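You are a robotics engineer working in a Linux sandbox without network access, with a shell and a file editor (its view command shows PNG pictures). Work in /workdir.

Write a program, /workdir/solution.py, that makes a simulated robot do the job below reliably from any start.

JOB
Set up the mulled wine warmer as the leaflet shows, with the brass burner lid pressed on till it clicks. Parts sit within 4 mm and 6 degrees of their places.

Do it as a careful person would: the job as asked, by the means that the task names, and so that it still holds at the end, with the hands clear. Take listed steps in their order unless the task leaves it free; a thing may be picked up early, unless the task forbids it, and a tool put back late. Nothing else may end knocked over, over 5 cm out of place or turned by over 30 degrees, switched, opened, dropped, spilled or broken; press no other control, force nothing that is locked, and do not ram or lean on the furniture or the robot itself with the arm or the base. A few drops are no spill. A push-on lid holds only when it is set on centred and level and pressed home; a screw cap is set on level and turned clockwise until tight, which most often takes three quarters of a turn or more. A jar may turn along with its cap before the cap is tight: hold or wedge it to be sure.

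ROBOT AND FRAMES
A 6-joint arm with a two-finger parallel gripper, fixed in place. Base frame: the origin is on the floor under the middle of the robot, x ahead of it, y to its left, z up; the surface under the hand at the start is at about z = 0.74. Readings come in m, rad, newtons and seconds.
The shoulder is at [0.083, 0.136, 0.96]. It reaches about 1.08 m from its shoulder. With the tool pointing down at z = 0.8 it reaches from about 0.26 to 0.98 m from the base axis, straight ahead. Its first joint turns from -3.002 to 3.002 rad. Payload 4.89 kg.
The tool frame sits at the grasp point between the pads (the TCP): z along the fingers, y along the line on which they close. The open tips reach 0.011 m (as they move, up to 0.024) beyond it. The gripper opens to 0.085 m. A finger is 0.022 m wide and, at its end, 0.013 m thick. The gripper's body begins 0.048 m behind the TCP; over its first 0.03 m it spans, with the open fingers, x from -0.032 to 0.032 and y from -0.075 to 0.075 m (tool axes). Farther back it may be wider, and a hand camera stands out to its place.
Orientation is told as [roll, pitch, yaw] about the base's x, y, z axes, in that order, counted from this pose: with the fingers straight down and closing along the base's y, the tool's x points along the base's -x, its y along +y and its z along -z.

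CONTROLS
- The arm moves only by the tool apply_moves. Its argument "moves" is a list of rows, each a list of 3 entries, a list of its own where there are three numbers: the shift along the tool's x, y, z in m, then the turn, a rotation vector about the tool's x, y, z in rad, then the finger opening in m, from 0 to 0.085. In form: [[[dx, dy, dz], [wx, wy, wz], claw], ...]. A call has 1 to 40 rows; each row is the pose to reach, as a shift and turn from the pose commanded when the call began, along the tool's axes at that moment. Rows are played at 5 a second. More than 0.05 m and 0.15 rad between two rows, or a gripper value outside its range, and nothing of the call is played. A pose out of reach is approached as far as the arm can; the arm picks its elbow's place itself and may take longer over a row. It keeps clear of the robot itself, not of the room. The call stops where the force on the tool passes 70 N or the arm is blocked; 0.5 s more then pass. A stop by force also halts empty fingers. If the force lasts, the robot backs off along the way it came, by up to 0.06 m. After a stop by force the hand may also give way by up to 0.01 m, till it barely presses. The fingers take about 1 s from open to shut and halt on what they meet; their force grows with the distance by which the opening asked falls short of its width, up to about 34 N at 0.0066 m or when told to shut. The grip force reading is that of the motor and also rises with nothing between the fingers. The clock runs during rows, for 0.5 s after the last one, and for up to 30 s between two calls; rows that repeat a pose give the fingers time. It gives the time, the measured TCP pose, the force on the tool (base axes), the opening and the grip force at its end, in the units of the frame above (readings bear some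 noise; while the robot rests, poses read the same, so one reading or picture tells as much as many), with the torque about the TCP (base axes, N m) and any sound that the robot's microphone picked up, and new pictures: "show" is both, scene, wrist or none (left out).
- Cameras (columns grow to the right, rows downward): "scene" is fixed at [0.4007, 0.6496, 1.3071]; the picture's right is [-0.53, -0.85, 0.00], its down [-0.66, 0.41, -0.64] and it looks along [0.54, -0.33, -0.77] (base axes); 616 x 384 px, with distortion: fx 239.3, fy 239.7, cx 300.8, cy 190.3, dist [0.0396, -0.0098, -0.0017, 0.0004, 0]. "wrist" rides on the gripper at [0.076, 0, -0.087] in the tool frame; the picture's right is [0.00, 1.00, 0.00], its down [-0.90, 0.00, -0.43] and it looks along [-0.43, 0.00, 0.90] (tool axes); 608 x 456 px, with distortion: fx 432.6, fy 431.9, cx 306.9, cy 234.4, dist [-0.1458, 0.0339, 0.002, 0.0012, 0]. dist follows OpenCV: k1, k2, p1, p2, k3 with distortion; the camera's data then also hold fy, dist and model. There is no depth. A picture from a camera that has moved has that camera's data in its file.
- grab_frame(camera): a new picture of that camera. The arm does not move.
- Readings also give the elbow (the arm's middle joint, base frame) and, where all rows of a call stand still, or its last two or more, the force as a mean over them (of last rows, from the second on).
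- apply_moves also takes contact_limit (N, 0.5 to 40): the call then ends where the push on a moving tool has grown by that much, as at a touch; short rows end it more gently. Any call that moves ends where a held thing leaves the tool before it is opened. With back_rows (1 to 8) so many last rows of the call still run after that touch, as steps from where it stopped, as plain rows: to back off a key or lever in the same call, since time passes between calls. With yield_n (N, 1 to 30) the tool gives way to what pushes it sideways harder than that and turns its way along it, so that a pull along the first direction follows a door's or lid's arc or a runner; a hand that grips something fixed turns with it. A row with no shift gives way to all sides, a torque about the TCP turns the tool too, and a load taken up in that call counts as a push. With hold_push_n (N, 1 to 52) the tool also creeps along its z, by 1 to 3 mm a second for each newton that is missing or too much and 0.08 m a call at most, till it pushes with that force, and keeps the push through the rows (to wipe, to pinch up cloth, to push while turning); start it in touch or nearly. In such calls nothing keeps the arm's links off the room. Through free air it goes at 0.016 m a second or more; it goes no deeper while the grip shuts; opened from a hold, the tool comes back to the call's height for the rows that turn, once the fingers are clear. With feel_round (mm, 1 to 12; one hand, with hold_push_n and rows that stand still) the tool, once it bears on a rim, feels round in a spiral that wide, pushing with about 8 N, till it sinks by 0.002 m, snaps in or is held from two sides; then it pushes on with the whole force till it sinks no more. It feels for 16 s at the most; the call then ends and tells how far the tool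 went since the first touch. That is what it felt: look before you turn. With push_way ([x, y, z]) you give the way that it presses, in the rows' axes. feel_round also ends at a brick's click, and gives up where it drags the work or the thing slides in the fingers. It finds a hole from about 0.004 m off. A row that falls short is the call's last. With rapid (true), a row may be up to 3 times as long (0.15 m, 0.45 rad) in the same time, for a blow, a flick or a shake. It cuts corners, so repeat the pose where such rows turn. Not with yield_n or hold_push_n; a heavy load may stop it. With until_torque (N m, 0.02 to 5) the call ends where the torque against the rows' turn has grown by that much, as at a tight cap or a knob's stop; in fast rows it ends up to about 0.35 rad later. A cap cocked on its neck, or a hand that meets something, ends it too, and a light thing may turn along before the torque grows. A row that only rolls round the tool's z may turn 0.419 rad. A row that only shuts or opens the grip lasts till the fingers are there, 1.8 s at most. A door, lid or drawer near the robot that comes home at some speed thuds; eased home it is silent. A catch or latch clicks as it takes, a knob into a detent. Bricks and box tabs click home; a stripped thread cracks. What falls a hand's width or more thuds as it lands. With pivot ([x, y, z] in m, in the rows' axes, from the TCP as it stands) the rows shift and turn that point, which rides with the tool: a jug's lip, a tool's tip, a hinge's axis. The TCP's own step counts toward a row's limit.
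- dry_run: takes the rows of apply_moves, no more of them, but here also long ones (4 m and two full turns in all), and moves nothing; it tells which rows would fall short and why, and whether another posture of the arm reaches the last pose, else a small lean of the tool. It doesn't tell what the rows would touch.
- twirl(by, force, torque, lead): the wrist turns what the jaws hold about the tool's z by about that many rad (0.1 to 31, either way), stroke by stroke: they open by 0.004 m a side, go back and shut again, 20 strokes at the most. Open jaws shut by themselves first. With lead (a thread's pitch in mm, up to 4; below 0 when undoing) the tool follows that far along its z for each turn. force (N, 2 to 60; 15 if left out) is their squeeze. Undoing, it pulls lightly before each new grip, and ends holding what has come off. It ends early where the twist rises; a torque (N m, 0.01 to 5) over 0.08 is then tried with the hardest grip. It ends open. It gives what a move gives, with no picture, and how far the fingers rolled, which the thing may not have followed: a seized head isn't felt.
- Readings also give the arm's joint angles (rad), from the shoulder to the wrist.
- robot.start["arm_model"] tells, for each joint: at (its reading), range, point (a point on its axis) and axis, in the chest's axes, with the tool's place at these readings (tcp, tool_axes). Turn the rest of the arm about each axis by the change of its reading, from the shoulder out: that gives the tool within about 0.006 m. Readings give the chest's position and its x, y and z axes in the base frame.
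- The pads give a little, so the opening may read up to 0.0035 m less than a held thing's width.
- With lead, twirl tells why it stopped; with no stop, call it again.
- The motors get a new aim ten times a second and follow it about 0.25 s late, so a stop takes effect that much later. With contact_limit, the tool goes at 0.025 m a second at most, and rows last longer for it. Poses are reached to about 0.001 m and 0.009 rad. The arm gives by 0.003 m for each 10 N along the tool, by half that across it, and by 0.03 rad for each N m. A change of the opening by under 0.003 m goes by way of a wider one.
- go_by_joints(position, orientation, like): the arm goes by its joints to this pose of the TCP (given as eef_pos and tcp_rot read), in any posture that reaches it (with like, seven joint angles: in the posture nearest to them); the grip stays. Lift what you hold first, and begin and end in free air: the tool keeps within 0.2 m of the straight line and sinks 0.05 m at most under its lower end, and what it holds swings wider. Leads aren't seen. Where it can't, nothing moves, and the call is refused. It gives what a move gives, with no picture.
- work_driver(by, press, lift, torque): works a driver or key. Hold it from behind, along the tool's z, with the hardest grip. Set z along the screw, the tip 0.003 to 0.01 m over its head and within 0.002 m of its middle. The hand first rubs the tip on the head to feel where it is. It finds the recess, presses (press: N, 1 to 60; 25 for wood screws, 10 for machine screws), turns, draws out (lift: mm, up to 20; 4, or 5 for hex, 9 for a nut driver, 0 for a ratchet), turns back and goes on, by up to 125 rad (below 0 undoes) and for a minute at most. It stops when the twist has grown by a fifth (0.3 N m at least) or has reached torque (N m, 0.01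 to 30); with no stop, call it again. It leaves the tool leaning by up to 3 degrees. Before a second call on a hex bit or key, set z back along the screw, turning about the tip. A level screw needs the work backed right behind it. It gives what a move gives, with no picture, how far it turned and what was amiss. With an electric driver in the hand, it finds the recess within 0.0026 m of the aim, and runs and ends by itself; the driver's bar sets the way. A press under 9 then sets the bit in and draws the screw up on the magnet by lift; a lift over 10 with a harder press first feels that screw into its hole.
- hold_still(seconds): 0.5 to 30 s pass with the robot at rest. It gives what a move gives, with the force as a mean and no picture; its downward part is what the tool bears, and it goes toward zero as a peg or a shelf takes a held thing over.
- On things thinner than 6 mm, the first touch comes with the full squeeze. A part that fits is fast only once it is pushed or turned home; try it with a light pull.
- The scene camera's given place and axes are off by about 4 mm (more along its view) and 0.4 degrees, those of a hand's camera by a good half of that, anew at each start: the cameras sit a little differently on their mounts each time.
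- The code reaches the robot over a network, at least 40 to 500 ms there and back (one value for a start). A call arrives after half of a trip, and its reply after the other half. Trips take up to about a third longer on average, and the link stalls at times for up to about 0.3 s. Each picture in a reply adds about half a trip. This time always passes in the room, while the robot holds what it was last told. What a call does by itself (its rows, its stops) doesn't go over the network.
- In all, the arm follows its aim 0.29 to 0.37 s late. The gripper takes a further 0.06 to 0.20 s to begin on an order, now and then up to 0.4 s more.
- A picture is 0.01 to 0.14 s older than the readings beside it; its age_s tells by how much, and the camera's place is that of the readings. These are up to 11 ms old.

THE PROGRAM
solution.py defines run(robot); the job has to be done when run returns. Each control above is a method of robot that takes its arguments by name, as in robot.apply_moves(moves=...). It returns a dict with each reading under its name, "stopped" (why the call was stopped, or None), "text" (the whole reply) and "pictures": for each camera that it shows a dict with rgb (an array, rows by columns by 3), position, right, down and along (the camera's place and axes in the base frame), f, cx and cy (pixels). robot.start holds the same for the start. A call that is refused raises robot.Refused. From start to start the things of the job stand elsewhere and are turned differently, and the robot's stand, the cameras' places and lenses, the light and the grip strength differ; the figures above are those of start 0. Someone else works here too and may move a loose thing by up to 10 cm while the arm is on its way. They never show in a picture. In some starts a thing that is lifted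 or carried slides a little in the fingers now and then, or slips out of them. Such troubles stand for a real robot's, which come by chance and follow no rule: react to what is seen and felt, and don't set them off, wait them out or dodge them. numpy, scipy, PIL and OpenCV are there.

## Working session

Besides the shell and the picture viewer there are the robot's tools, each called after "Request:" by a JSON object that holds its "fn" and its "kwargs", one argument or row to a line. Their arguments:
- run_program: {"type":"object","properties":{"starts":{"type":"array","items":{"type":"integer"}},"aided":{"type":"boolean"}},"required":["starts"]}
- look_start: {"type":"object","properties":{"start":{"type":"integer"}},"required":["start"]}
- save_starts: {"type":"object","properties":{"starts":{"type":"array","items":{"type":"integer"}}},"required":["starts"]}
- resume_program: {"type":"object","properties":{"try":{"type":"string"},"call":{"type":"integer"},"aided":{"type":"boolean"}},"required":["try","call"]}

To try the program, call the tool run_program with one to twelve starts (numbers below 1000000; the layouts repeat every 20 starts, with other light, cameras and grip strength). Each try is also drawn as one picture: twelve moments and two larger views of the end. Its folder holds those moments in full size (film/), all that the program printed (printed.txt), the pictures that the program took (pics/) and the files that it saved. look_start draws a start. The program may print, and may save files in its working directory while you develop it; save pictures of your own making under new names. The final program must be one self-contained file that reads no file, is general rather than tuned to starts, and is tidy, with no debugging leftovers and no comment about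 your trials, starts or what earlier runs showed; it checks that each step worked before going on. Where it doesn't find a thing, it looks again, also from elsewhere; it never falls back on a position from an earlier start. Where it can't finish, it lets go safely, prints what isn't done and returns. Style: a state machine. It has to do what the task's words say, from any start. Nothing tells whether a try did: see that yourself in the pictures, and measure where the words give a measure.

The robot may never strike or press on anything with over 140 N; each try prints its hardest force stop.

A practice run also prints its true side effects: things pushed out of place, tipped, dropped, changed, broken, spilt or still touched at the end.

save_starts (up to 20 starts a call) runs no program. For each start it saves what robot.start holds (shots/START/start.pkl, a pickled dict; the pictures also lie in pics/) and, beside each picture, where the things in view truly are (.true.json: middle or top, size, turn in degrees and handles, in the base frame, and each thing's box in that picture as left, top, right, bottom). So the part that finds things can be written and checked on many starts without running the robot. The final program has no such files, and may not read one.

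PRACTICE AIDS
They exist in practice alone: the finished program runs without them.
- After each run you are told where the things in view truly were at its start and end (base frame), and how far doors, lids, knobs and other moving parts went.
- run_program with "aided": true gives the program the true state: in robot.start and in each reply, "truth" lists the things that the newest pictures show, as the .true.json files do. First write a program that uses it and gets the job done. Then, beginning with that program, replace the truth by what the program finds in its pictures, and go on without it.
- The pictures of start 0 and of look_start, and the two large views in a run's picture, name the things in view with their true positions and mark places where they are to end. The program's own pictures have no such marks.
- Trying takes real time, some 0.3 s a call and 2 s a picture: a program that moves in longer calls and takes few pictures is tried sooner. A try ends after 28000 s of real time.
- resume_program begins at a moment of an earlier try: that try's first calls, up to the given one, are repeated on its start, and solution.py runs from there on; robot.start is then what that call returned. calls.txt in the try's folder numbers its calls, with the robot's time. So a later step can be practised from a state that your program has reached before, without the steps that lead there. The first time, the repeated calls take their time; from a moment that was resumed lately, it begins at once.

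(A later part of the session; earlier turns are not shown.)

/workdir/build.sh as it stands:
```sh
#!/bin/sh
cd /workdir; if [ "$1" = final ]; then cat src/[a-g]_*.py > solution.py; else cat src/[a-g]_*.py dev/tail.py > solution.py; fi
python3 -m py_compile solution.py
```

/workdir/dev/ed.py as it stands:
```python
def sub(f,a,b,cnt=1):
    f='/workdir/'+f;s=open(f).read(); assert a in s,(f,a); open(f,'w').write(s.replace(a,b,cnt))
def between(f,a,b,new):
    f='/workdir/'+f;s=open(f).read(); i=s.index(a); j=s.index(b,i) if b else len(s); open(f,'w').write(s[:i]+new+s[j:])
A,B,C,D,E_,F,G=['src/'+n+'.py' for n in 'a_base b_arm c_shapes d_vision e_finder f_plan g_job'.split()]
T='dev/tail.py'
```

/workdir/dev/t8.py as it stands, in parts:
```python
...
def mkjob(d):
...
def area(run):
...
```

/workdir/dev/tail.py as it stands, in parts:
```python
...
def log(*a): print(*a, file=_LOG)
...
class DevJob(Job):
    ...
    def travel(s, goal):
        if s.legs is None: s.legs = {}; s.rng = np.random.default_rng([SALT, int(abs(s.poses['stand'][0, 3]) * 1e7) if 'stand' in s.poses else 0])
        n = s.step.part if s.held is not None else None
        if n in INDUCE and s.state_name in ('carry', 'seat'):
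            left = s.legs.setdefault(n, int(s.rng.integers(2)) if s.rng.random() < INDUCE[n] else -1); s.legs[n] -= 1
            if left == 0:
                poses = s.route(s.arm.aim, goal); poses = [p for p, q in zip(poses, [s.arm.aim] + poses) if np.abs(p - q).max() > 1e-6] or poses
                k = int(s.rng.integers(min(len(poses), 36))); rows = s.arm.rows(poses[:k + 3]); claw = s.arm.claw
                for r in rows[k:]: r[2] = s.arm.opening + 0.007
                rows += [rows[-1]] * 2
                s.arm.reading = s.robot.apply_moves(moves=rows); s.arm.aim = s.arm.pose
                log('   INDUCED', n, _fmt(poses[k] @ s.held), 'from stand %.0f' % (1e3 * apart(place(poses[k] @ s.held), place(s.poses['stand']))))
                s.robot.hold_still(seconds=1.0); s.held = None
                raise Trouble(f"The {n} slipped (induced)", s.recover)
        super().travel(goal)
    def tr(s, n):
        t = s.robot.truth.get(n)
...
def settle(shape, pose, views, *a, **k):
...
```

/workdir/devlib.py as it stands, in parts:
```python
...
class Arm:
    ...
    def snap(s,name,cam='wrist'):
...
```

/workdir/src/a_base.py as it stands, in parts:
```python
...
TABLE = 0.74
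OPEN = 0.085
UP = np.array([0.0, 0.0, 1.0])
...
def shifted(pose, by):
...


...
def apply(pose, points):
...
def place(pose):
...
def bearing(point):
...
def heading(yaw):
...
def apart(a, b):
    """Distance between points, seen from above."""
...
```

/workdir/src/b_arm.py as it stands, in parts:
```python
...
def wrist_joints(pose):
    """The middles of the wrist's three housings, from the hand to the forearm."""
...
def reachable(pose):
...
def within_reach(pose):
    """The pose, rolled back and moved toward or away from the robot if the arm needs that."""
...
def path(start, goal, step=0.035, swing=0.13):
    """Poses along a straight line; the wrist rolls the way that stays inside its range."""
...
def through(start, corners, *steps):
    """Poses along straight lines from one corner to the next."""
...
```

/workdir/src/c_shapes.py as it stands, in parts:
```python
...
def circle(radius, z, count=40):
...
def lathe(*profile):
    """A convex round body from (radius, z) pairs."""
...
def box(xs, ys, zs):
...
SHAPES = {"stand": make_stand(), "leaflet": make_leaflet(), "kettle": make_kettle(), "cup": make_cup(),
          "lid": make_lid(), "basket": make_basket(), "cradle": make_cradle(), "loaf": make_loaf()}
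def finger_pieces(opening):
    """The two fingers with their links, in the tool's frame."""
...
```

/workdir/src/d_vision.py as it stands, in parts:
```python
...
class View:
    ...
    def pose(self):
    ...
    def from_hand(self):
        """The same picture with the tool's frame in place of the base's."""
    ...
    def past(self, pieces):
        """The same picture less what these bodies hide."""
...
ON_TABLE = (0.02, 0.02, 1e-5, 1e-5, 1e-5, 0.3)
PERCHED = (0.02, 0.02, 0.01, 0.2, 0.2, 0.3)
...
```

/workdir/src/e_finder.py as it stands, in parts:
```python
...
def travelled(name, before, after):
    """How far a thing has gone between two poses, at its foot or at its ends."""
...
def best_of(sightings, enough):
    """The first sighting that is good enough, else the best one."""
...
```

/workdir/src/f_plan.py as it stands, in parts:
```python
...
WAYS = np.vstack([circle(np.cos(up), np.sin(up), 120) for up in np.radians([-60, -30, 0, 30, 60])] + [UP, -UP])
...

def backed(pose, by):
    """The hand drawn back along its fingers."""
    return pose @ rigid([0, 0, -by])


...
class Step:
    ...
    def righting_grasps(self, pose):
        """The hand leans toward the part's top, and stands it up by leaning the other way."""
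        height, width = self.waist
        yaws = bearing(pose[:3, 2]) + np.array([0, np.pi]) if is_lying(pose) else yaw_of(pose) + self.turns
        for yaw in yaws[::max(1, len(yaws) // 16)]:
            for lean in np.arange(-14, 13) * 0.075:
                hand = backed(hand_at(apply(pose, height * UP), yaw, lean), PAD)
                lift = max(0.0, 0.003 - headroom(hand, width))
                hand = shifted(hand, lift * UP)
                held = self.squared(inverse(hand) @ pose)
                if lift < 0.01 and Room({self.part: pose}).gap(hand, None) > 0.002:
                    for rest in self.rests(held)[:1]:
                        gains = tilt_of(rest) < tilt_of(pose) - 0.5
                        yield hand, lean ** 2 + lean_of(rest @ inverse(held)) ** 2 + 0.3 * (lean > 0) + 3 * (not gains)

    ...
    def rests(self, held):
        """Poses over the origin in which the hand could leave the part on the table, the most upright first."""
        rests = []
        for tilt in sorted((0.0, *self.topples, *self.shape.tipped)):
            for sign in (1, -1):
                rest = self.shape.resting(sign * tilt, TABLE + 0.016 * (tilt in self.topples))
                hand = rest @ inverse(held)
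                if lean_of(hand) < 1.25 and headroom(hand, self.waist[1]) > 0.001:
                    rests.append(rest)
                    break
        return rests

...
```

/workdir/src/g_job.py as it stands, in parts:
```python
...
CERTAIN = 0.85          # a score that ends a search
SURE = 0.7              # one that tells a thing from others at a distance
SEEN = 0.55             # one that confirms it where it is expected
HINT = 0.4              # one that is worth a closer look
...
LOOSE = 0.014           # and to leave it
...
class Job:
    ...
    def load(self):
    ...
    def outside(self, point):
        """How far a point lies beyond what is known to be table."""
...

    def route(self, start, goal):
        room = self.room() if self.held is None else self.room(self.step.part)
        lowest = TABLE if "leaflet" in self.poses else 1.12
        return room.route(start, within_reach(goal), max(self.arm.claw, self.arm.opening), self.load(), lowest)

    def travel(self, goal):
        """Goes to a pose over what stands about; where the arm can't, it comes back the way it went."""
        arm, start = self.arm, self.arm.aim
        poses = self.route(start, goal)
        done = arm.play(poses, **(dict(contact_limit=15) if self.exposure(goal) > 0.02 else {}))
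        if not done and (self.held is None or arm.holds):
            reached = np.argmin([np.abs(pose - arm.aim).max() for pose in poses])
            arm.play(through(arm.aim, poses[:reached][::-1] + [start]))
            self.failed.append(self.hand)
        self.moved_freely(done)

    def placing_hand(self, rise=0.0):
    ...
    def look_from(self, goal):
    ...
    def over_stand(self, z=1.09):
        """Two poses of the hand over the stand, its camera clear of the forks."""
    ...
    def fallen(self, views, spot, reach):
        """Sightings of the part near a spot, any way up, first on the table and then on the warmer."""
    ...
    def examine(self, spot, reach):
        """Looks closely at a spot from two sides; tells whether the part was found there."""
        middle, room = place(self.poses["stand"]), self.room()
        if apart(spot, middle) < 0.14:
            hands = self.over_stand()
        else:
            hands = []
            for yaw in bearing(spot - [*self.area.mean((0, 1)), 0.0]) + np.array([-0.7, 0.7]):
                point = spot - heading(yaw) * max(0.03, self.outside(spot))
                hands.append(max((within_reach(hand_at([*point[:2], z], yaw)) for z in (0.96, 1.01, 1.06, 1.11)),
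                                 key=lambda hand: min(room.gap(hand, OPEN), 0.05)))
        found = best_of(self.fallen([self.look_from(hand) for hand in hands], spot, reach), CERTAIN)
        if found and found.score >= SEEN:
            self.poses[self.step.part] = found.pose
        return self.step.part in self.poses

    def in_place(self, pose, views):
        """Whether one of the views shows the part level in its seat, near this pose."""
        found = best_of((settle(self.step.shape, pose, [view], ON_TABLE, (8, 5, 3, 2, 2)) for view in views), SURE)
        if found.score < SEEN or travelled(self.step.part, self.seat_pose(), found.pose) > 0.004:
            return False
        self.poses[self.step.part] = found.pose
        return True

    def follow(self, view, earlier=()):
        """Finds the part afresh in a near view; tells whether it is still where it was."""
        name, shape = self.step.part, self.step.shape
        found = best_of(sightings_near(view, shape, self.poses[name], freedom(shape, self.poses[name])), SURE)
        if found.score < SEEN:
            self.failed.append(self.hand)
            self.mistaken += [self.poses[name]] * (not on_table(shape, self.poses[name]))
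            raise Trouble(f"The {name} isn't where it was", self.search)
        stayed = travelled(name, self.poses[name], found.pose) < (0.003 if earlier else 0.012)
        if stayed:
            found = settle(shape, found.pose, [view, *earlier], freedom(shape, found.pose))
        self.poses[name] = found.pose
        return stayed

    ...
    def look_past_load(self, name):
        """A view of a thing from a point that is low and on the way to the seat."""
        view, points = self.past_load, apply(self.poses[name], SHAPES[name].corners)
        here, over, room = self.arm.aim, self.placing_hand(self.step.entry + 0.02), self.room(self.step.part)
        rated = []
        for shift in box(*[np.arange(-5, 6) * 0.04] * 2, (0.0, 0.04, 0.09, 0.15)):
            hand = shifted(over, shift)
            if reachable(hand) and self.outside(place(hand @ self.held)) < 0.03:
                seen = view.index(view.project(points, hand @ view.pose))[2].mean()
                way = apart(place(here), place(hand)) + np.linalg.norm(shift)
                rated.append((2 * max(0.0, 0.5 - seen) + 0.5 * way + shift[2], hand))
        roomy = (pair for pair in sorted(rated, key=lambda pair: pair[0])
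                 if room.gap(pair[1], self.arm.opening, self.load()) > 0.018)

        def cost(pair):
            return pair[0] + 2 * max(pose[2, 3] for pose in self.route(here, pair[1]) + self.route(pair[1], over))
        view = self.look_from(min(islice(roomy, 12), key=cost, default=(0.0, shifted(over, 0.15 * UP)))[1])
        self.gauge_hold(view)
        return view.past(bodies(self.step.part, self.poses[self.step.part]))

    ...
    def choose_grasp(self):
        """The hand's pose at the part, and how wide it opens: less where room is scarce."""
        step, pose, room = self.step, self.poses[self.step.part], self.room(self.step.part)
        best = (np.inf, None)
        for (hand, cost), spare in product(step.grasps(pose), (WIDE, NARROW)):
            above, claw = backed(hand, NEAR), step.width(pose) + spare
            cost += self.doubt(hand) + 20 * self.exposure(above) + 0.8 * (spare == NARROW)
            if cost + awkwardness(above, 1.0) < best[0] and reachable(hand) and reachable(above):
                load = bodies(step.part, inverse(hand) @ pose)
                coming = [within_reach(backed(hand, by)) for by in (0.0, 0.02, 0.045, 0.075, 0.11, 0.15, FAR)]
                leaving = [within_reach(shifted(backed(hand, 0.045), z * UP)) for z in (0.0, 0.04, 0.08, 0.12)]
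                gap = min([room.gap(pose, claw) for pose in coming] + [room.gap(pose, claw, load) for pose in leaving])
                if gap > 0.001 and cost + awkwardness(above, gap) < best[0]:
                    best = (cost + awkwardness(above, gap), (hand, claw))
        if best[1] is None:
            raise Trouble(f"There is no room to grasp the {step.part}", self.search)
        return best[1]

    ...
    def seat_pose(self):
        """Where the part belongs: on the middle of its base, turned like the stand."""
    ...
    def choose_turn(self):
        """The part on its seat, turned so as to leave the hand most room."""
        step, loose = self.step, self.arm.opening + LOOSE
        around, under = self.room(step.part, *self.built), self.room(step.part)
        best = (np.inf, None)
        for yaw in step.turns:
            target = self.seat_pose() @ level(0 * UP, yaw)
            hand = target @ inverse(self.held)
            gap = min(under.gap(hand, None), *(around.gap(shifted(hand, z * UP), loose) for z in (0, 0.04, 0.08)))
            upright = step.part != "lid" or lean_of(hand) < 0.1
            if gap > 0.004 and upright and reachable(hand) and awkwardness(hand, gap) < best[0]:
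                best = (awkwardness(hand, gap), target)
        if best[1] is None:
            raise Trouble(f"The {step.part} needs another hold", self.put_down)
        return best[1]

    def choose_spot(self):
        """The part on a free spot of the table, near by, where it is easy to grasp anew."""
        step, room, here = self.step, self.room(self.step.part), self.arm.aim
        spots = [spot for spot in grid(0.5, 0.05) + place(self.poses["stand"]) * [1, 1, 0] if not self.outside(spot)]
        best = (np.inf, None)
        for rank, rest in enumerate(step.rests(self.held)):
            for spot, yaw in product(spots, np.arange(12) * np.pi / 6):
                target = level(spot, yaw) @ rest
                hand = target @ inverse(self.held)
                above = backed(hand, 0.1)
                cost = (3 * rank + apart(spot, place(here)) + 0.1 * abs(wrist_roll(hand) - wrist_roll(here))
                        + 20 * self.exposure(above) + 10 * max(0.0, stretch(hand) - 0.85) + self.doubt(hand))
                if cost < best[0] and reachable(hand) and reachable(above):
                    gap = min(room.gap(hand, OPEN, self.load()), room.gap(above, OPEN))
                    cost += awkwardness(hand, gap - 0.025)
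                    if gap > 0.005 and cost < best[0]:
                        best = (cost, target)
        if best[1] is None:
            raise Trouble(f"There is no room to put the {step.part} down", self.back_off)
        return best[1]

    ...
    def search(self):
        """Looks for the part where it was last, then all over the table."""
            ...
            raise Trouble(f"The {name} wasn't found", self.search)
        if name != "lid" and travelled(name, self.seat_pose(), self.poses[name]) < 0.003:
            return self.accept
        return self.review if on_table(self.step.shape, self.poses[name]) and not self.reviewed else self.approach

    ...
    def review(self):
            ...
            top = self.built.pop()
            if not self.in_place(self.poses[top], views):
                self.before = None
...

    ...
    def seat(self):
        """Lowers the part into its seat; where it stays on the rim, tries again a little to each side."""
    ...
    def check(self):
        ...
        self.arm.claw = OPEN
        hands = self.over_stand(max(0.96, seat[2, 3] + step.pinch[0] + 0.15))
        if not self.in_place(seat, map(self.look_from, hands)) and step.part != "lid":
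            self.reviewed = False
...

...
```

```bash
cd /workdir && python3 - <<'E'
exec(open('/workdir/dev/ed.py').read())
between(F,"WAYS = ","def backed(",'''WAYS = np.vstack([circle(np.cos(up), np.sin(up), 120) for up in np.radians([-60, -30, 0, 30, 60])] + [-UP, UP])
BERTH = 0.02    # how far the hand and its load keep from other things on their way
PAD = 0.011     # the pads pinch this far beyond the tool's origin
HOUSING = lathe((0.035, -0.055), (0.06, -0.03), (0.06, 0.03), (0.035, 0.055))[::4]
KNUCKLES = box((-0.013, 0.013), (-0.076, 0.076), (-0.1, -0.024))
PALM = [lathe((0.039, -0.048), (0.039, -0.2))[::3],
        box((0.03, 0.097), (-0.016, 0.016), (-0.12, -0.077)),
        box((-0.061, -0.03), (-0.025, 0.025), (-0.12, -0.074))]


def bodies(name, pose):
    return [apply(pose, piece) for piece in SHAPES[name].pieces]


def hand_bodies(pose, pieces):
    """The hand and the wrist, with further pieces that are given in the tool's frame."""
    return [apply(pose, piece) for piece in PALM + pieces] + [HOUSING + joint for joint in wrist_joints(pose)]


def fingers(opening):
    return [KNUCKLES, *finger_pieces(opening)]


def headroom(pose, pieces):
    """How far the hand stays over the table."""
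    return np.vstack(hand_bodies(pose, pieces))[:, 2].min() - TABLE


class Room:
    """Things that stand about, each convex piece as how far it reaches in many directions."""

    def __init__(self, poses):
        self.extents = np.array([(apply(pose, piece) @ WAYS.T).max(0) for name, pose in poses.items()
                                 for piece in SHAPES[name].walls or SHAPES[name].pieces]).reshape(-1, len(WAYS))

    def gaps(self, pose, pieces):
        """The gap in each direction between each body of the hand and each of these things."""
        return np.array([(body @ WAYS.T).min(0) for body in hand_bodies(pose, pieces)])[:, None] - self.extents

    def gap(self, pose, pieces):
        return self.gaps(pose, pieces).max(2).min(initial=1.0)

    def least_height(self, pose, pieces):
        """How low the hand may be, here and turned like this, to keep clear of these things and of the table."""
        lacks, rising = BERTH - self.gaps(pose, pieces), WAYS[:, 2] > 0
        lacks = lacks[lacks[..., WAYS[:, 2] == 0].min(2) > 0]
        return pose[2, 3] + (lacks[:, rising] / WAYS[rising, 2]).min(1).max(initial=BERTH + 0.005 - headroom(pose, pieces))

    def route(self, corners, pieces, lowest):
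        """A way by these corners that is nowhere higher than it must be. It lingers at both ends, so as not to cut them."""
        start, goal = corners[0], corners[-1]
        poses = [start] + through(start, corners[1:])
        for _ in range(2):
            needs = maximum_filter([max(lowest, self.least_height(pose, pieces)) for pose in poses], 3)
            for end in (start, goal):
                needs = np.maximum(needs, [end[2, 3] - 1.5 * apart(place(pose), place(end)) for pose in poses])
            poses = [within_reach(shifted(pose, (z - pose[2, 3]) * UP)) for pose, z in zip(poses, needs)]
        legs = [through(leg[0], leg[1:], 0.045, 0.145) for leg in ([start, poses[0]], poses, [poses[-1], goal])]
        return [pose for leg in legs for pose in leg + leg[-1:]]


def risk(poses, held):
    """How far and how high a way takes a held part."""
    feet = np.array([place(pose @ held) for pose in poses])
    return np.linalg.norm(np.diff(feet, axis=0), axis=1) @ (feet[1:, 2] - TABLE + 0.02)


''')
sub(F,"headroom(hand, width))","headroom(hand, fingers(width)))")
sub(F,".gap(hand, None) > 0.002",".gap(hand, []) > 0.002")
sub(F,"headroom(hand, self.waist[1])","headroom(hand, fingers(self.waist[1]))")
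between(G,"    def route(self","    def travel(",'''    def route(self, start, goal, via=()):
        """An empty hand keeps its height; a load is carried low."""
        corners, pieces = [start, *via, within_reach(goal)], fingers(max(self.arm.claw, self.arm.opening))
        if self.held is None:
            return self.room().route(corners, pieces, max(start[2, 3], goal[2, 3], 1.12 * ("leaflet" not in self.poses)))
        return self.room(self.step.part).route(corners, pieces + self.load(), TABLE)

    def best_route(self, goal):
        """A load goes round things rather than over them, where that is the safer way."""
        start = self.arm.aim
        if self.held is None or apart(place(start), place(goal)) < 0.15:
            return self.route(start, goal)
        line, aside = path(start, goal), heading(bearing(place(goal) - place(start)) + np.pi / 2)
        vias = [shifted(line[len(line) * k // 3], by * aside) for k in (1, 2) for by in (-0.14, -0.07, 0.07, 0.14)]
        vias = [[]] + [[via] for via in vias if self.outside(place(via)) < 0.02 and reachable(via)]
        return min((self.route(start, goal, via) for via in vias), key=lambda poses: risk(poses, self.held))

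''')
sub(G,"        poses = self.route(start, goal)\n","        poses = self.best_route(goal)\n")
sub(G,"min(room.gap(hand, OPEN), 0.05)","min(room.gap(hand, fingers(OPEN)), 0.05)")
sub(G,"if room.gap(pair[1], self.arm.opening, self.load()) > 0.018)","if room.gap(pair[1], fingers(self.arm.opening) + self.load()) > BERTH)")
sub(G,"rated.append((2 * max(0.0, 0.5 - seen) + 0.5 * way + shift[2], hand))","rated.append((2 * max(0.0, 0.5 - seen) + 0.5 * way + shift[2], hand))")
sub(G,"return pair[0] + 2 * max(pose[2, 3] for pose in self.route(here, pair[1]) + self.route(pair[1], over))","return pair[0] + 10 * risk(self.route(here, pair[1]) + self.route(pair[1], over), self.held)")
sub(G,"islice(roomy, 12)","islice(roomy, 10)")
sub(G,"gap = min([room.gap(pose, claw) for pose in coming] + [room.gap(pose, claw, load) for pose in leaving])","gap = min([room.gap(pose, fingers(claw)) for pose in coming]\n                          + [room.gap(pose, fingers(claw) + load) for pose in leaving])")
sub(G,"step, loose = self.step, self.arm.opening + LOOSE","step, loose = self.step, fingers(self.arm.opening + LOOSE)")
sub(G,"under.gap(hand, None)","under.gap(hand, [KNUCKLES])")
sub(G,"min(room.gap(hand, OPEN, self.load()), room.gap(above, OPEN))","min(room.gap(hand, fingers(OPEN) + self.load()), room.gap(above, fingers(OPEN)))")
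# the seat first, and a tilted fit where a level one is poor
sub(G,'''        found = best_of(self.fallen([self.look_from(hand) for hand in hands], spot, reach), CERTAIN)
        if found and found.score >= SEEN:
''','''        views = [self.look_from(hand) for hand in hands]
        found = best_of(self.fallen(views, spot, reach), CERTAIN)
        if found and HINT < found.score < CERTAIN:
            tilted = settle(self.step.shape, found.pose, views, PERCHED, (12, 8, 5, 3, 2, 2), colours=True)
            found = tilted if tilted.score > found.score + 0.12 else found
        if found and found.score >= SEEN:
''')
sub(G,'''        if name != "lid" and travelled(name, self.seat_pose(), self.poses[name]) < 0.003:
            return self.accept
''','''        if name != "lid" and travelled(name, self.seat_pose(), self.poses[name]) < 0.008 and self.in_place(self.seat_pose()):
            return self.accept
''')
between(G,"    def in_place(","    def follow(",'''    def in_place(self, pose, enough):
        """Looks from above whether the part sits level in its seat, near this pose."""
        step = self.step
        views = map(self.look_from, self.over_stand(max(0.96, pose[2, 3] + step.pinch[0] + 0.15)))
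        found = best_of((settle(step.shape, pose, [view], ON_TABLE, (8, 5, 3, 2, 2)) for view in views), SURE)
        if found.score < enough or travelled(step.part, self.seat_pose(), found.pose) > 0.004:
            return False
        self.poses[step.part] = found.pose
        return True

''')
sub(G,"self.in_place(self.seat_pose()):","self.in_place(self.seat_pose(), SURE):")
sub(G,"self.in_place(self.poses[top], views):","self.in_place(self.poses[top], SEEN):")
sub(G,'''        hands = self.over_stand(max(0.96, seat[2, 3] + step.pinch[0] + 0.15))
        if not self.in_place(seat, map(self.look_from, hands)) and''','''        if not self.in_place(seat, SEEN) and''')
sub(T,"poses = s.route(s.arm.aim, goal);","poses = s.best_route(goal);")
sub(T,"int(s.rng.integers(2))","int(s.rng.random() < 0.35)")
sub(T,"        super().travel(goal)\n","        if n: P = s.best_route(goal); log('   ROUTE', n, ' '.join('%.0f' % (100 * ((p @ s.held)[2, 3] - TABLE)) for p in P))\n        super().travel(goal)\n")
E
./build.sh; cd dev; cat > t9.py <<'E'
exec(open('/workdir/dev/t8.py').read().split("if __name__")[0])
for run in sorted(glob.glob('/workdir/runs/'+sys.argv[1])):
    A=area(run);done=set();print(run[-2:])
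    for f in sorted(glob.glob(run+'/snap_*.pkl')):
        d=pickle.load(open(f,'rb'));t0=time.process_time()
        if d['held'] is None or len(d['built']) in done: continue
        done.add(len(d['built']));j=mkjob(d);j.area=A;v=snap(run,f[-7:-4],d['mount']);j.past_load=v.from_hand().past(j.load())
        try: j.target=j.choose_turn()
        except Trouble: print('none');continue
        def lf(goal):
            over=j.placing_hand(j.step.entry+.02);r=j.best_route(goal);j.arm.aim=goal;r2=j.best_route(over);z=lambda R:' '.join('%.0f'%(100*((p@j.held)[2,3]-TABLE)) for p in R)
            room=j.room(j.step.part);g=min(room.gap(p,fingers(j.arm.opening)+j.load()) for p in (r+r2)[:-5])
            print(f"  {j.step.part[:3]} gap {g:.3f} {z(r)} / {z(r2)}  [{time.process_time()-t0:.0f}s]");raise Stop
        j.look_from=lf
        try: j.look_past_load(j.anchor)
        except Stop: pass
E
python3 t9.py "022_start[036]"
```

```text
t0
  cup gap 0.020 5 5 3 3 3 3 3 5 7 8 8 8 8 8 8 / 8 8 8 8 8 8 4 4  [3s]
  lid gap 0.020 5 5 8 10 10 10 10 8 8 7 7 / 7 7 7 7 7 7  [2s]
  ket gap 0.020 4 4 3 3 3 3 5 8 11 12 15 18 19 19 19 19 18 15 12 12 12 12 / 12 12 13 15 17 17 17 17 15 12 12  [3s]
  bas gap 0.014 8 11 15 18 18 19 19 19 19 19 19 17 16 16 15 15 / 15 15 15 15 11 11  [3s]
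  cra gap 0.024 5 5 3 3 3 3 3 3 3 3 3 3 3 6 9 13 14 15 16 17 17 20 20 20 20 / 20 20 19 19 20 20 20 20  [4s]
  loa gap 0.020 5 5 5 6 10 14 17 19 19 19 20 20 20 20 / 20 20 20 20 20 20  [3s]
t3
  cup gap 0.020 4 4 3 3 3 3 3 3 3 5 7 8 8 8 8 8 / 8 8 8 8 8 8 4 4  [3s]
  lid gap 0.020 5 5 3 3 5 8 8 8 8 8 8 7 7 / 7 7 7 7 7 7  [2s]
  ket gap 0.020 6 6 8 10 12 12 12 12 / 12 12 10 8 9 9 10 12 15 17 17 17 17 15 12 12  [2s]
  bas gap 0.020 5 5 3 3 3 3 3 3 3 3 3 3 5 7 10 12 15 15 15 15 / 17 17 17 17 17 17 17 14 11 11  [3s]
  cra gap 0.022 5 5 3 3 3 3 3 3 3 3 3 3 3 6 9 12 12 12 13 17 17 18 19 19 20 20 20 20 / 20 20 19 20 20 20 20  [4s]
  loa gap 0.025 4 4 3 3 3 3 3 3 3 3 3 6 9 11 13 15 17 19 20 20 20 20 / 20 20 19 20 20 20 20  [4s]
t6
  cup gap 0.020 4 4 8 8 8 8 8 8 8 8 8 / 8 8 8 8 4 4  [2s]
  lid gap 0.020 5 5 3 3 3 3 3 3 3 3 5 8 8 11 11 11 11 / 11 11 8 10 12 12 12 9 7 7  [3s]
  ket gap 0.020 4 4 3 3 3 3 3 5 6 8 10 12 14 14 14 16 18 19 19 21 21 21 21 / 21 21 19 19 19 19 19 19 15 12 12  [2s]
  bas gap 0.020 4 4 3 3 3 3 5 8 11 13 15 17 17 17 17 17 14 11 11 / 11 11 11 11 11 11  [3s]
  cra gap 0.020 4 4 3 3 3 3 3 3 3 3 6 9 12 15 17 17 17 20 20 20 20 / 20 20 19 20 20 20 20  [3s]
  loa gap 0.020 5 5 7 9 11 14 16 18 19 19 19 20 20 20 20 / 20 20 20 20 20 20  [3s]
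```

```bash
cd /workdir && ls && cat build.sh && wc -l src/* dev/tail.py && cat dev/tail.py
```

```text
__pycache__
build.sh
dev
devlib.py
ex1.py
ex2.py
ex3.py
ex4.py
ex5.py
ex6.py
flip.py
lg.sh
mont.py
pics
runs
shots
solution.py
src
src_v1
src_v2
start0
#!/bin/sh
cd /workdir; if [ "$1" = final ]; then cat src/[a-g]_*.py > solution.py; else cat src/[a-g]_*.py dev/tail.py > solution.py; fi
python3 -m py_compile solution.py
  102 src/a_base.py
  165 src/b_arm.py
  178 src/c_shapes.py
  347 src/d_vision.py
   81 src/e_finder.py
  186 src/f_plan.py
  595 src/g_job.py
   81 dev/tail.py
 1735 total


# ======== development logging
import pickle, time, traceback
INDUCE = dict(cup=1, lid=1, kettle=1, basket=1, cradle=1, loaf=1)
SALT = 1
_LOG = open('log.txt', 'w', buffering=1)
def log(*a): print(*a, file=_LOG)
class _Spy:
    def __init__(s, robot): s._r = robot; s.start = robot.start; s.Refused = robot.Refused; s.truth = {}; s.n = 0; s.calls = 0; s.last_seen = {}; s.part = None; s.lost = None
    def __getattr__(s, k):
        f = getattr(s._r, k)
        def g(**kw):
            o = f(**kw); s.calls += 1
            if k == 'grab_frame':
                for t in o.get('truth') or []:
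                    was = s.last_seen.get(t['name']); s.last_seen[t['name']] = t
                    if was and t['name'].split()[-1] != s.part and 'leaflet' not in t['name'] and np.abs(np.subtract(was['centre'], t['centre'])).max() > .0035: log('   NOTE moved', t['name'], was['centre'], t['centre'], t['tilt'])
                s.truth = {t['name'].split()[-1]: t for t in o.get('truth') or []}; s.last = o
                if s.lost in s.truth: t = s.truth[s.lost]; log('   LANDED', s.lost, t['centre'], 'foot', t['foot_top_z'][0], 'tilt', t['tilt']); s.lost = None
            else:
                opts = {a: b for a, b in kw.items() if a != 'moves'}
                log(f"   #{s.calls} {k} n={len(kw.get('moves', []))} {opts or ''} t={o.get('time')} p={o.get('eef_pos')} r={o.get('tcp_rot')} F={o.get('mean force', o.get('ft_force'))} op={o.get('opening')} g={o.get('grip_force')}", o.get('joint angles') if 'short' in o.get('text', '') else '',
                    ('STOP ' + o['stopped'][:110]) if o.get('stopped') else '', ('HEARD ' + o['heard']) if o.get('heard') else '', 'SHORT ' + o['text'][max(0, o['text'].index('short') - 60):][:260].replace('\n', ' ') if 'short' in o.get('text', '') else '')
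            return o
        return g
def _fmt(p): return f"{(place(p) * 1e3).round(1)} yaw {np.degrees(yaw_of(p)):.1f} tilt {np.degrees(tilt_of(p)):.1f}"
class DevJob(Job):
    def look(s):
        v = super().look(); r = s.robot; pic = dict(r.last['pictures']['wrist']); pic['rgb'] = cv2.imencode('.png', pic['rgb'][:, :, ::-1])[1]
        pickle.dump(dict(pic=pic, hand=v.hand, truth=r.last.get('truth'), opening=s.arm.opening, mount=s.mount.copy(), poses=dict(s.poses), held=s.held, built=list(s.built)), open(f'snap_{r.calls:03d}.pkl', 'wb'))
        log(f'   #{r.calls} look'); return v
    legs = None; lost = None
    def travel(s, goal):
        if s.legs is None: s.legs = {}; s.rng = np.random.default_rng([SALT, int(abs(s.poses['stand'][0, 3]) * 1e7) if 'stand' in s.poses else 0])
        n = s.step.part if s.held is not None else None
        if n in INDUCE and s.state_name in ('carry', 'seat'):
            left = s.legs.setdefault(n, int(s.rng.random() < 0.35) if s.rng.random() < INDUCE[n] else -1); s.legs[n] -= 1
            if left == 0:
                poses = s.best_route(goal); poses = [p for p, q in zip(poses, [s.arm.aim] + poses) if np.abs(p - q).max() > 1e-6] or poses
                k = int(s.rng.integers(min(len(poses), 36))); rows = s.arm.rows(poses[:k + 3]); claw = s.arm.claw
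                for r in rows[k:]: r[2] = s.arm.opening + 0.007
                rows += [rows[-1]] * 2
                s.arm.reading = s.robot.apply_moves(moves=rows); s.arm.aim = s.arm.pose
                log('   INDUCED', n, _fmt(poses[k] @ s.held), 'from stand %.0f' % (1e3 * apart(place(poses[k] @ s.held), place(s.poses['stand']))))
                s.robot.hold_still(seconds=1.0); s.held = None
                raise Trouble(f"The {n} slipped (induced)", s.recover)
        if n: P = s.best_route(goal); log('   ROUTE', n, ' '.join('%.0f' % (100 * ((p @ s.held)[2, 3] - TABLE)) for p in P))
        super().travel(goal)
    def tr(s, n):
        t = s.robot.truth.get(n)
        return f" TRUE {t['centre'][:2]} foot {t['foot_top_z'][0]} yaw {t['yaw']} tilt {t['tilt']}" if t else ''
    def gauge_hold(s, view):
        old = s.held; super().gauge_hold(view); n = s.step.part
        log('   HELD', n, 'same' if s.held is old else 'NEW', (place(s.held) * 1e3).round(1), 'world', _fmt(s.poses[n]), s.tr(n))
    def follow(s, view, earlier=()):
        r = super().follow(view, earlier); n = s.step.part
        log('   FOLLOW', n, r, _fmt(s.poses[n]), s.tr(n)); return r
_best_of, _settle = best_of, settle
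def settle(shape, pose, views, *a, **k):
    r = _settle(shape, pose, views, *a, **k)
    log('      settle', next(n for n, x in SHAPES.items() if x is shape), len(views), f'{r.score:.2f}', _fmt(r.pose)); return r
def _wrap(name):
    f = getattr(Job, name)
    def g(s, *a):
        log(f'== {name} {STEPS[min(len(s.built), 5)].part} call {s.robot.calls} cpu {time.process_time():.0f}')
        s.robot.part = STEPS[min(len(s.built), 5)].part
        s.state_name = name
        if name == 'recover': s.robot.lost = s.step.part
        try: r = f(s, *a)
        except Trouble as t: log('!! TROUBLE', t); raise
        if name == 'survey': log('   mount', (s.mount * 1e3).round(1), {n: _fmt(p) for n, p in s.poses.items()})
        if name == 'search': log('   FOUND', s.step.part, _fmt(s.poses[s.step.part]), s.tr(s.step.part))
        if name == 'accept': log('   CHECKED', s.built[-1], _fmt(s.poses[s.built[-1]]), s.tr(s.built[-1]))
        return r
    setattr(DevJob, name, g)
for _n in [n for n in vars(Job) if n in 'get_ready survey begin search approach grasp carry review seat press check accept back_off recover finish give_up put_down'.split()]: _wrap(_n)
DevJob.TROUBLES = 7
def run(robot):
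    try: job = DevJob(_Spy(robot)); job.run(job.get_ready)
    except Exception: log(traceback.format_exc()); raise
```

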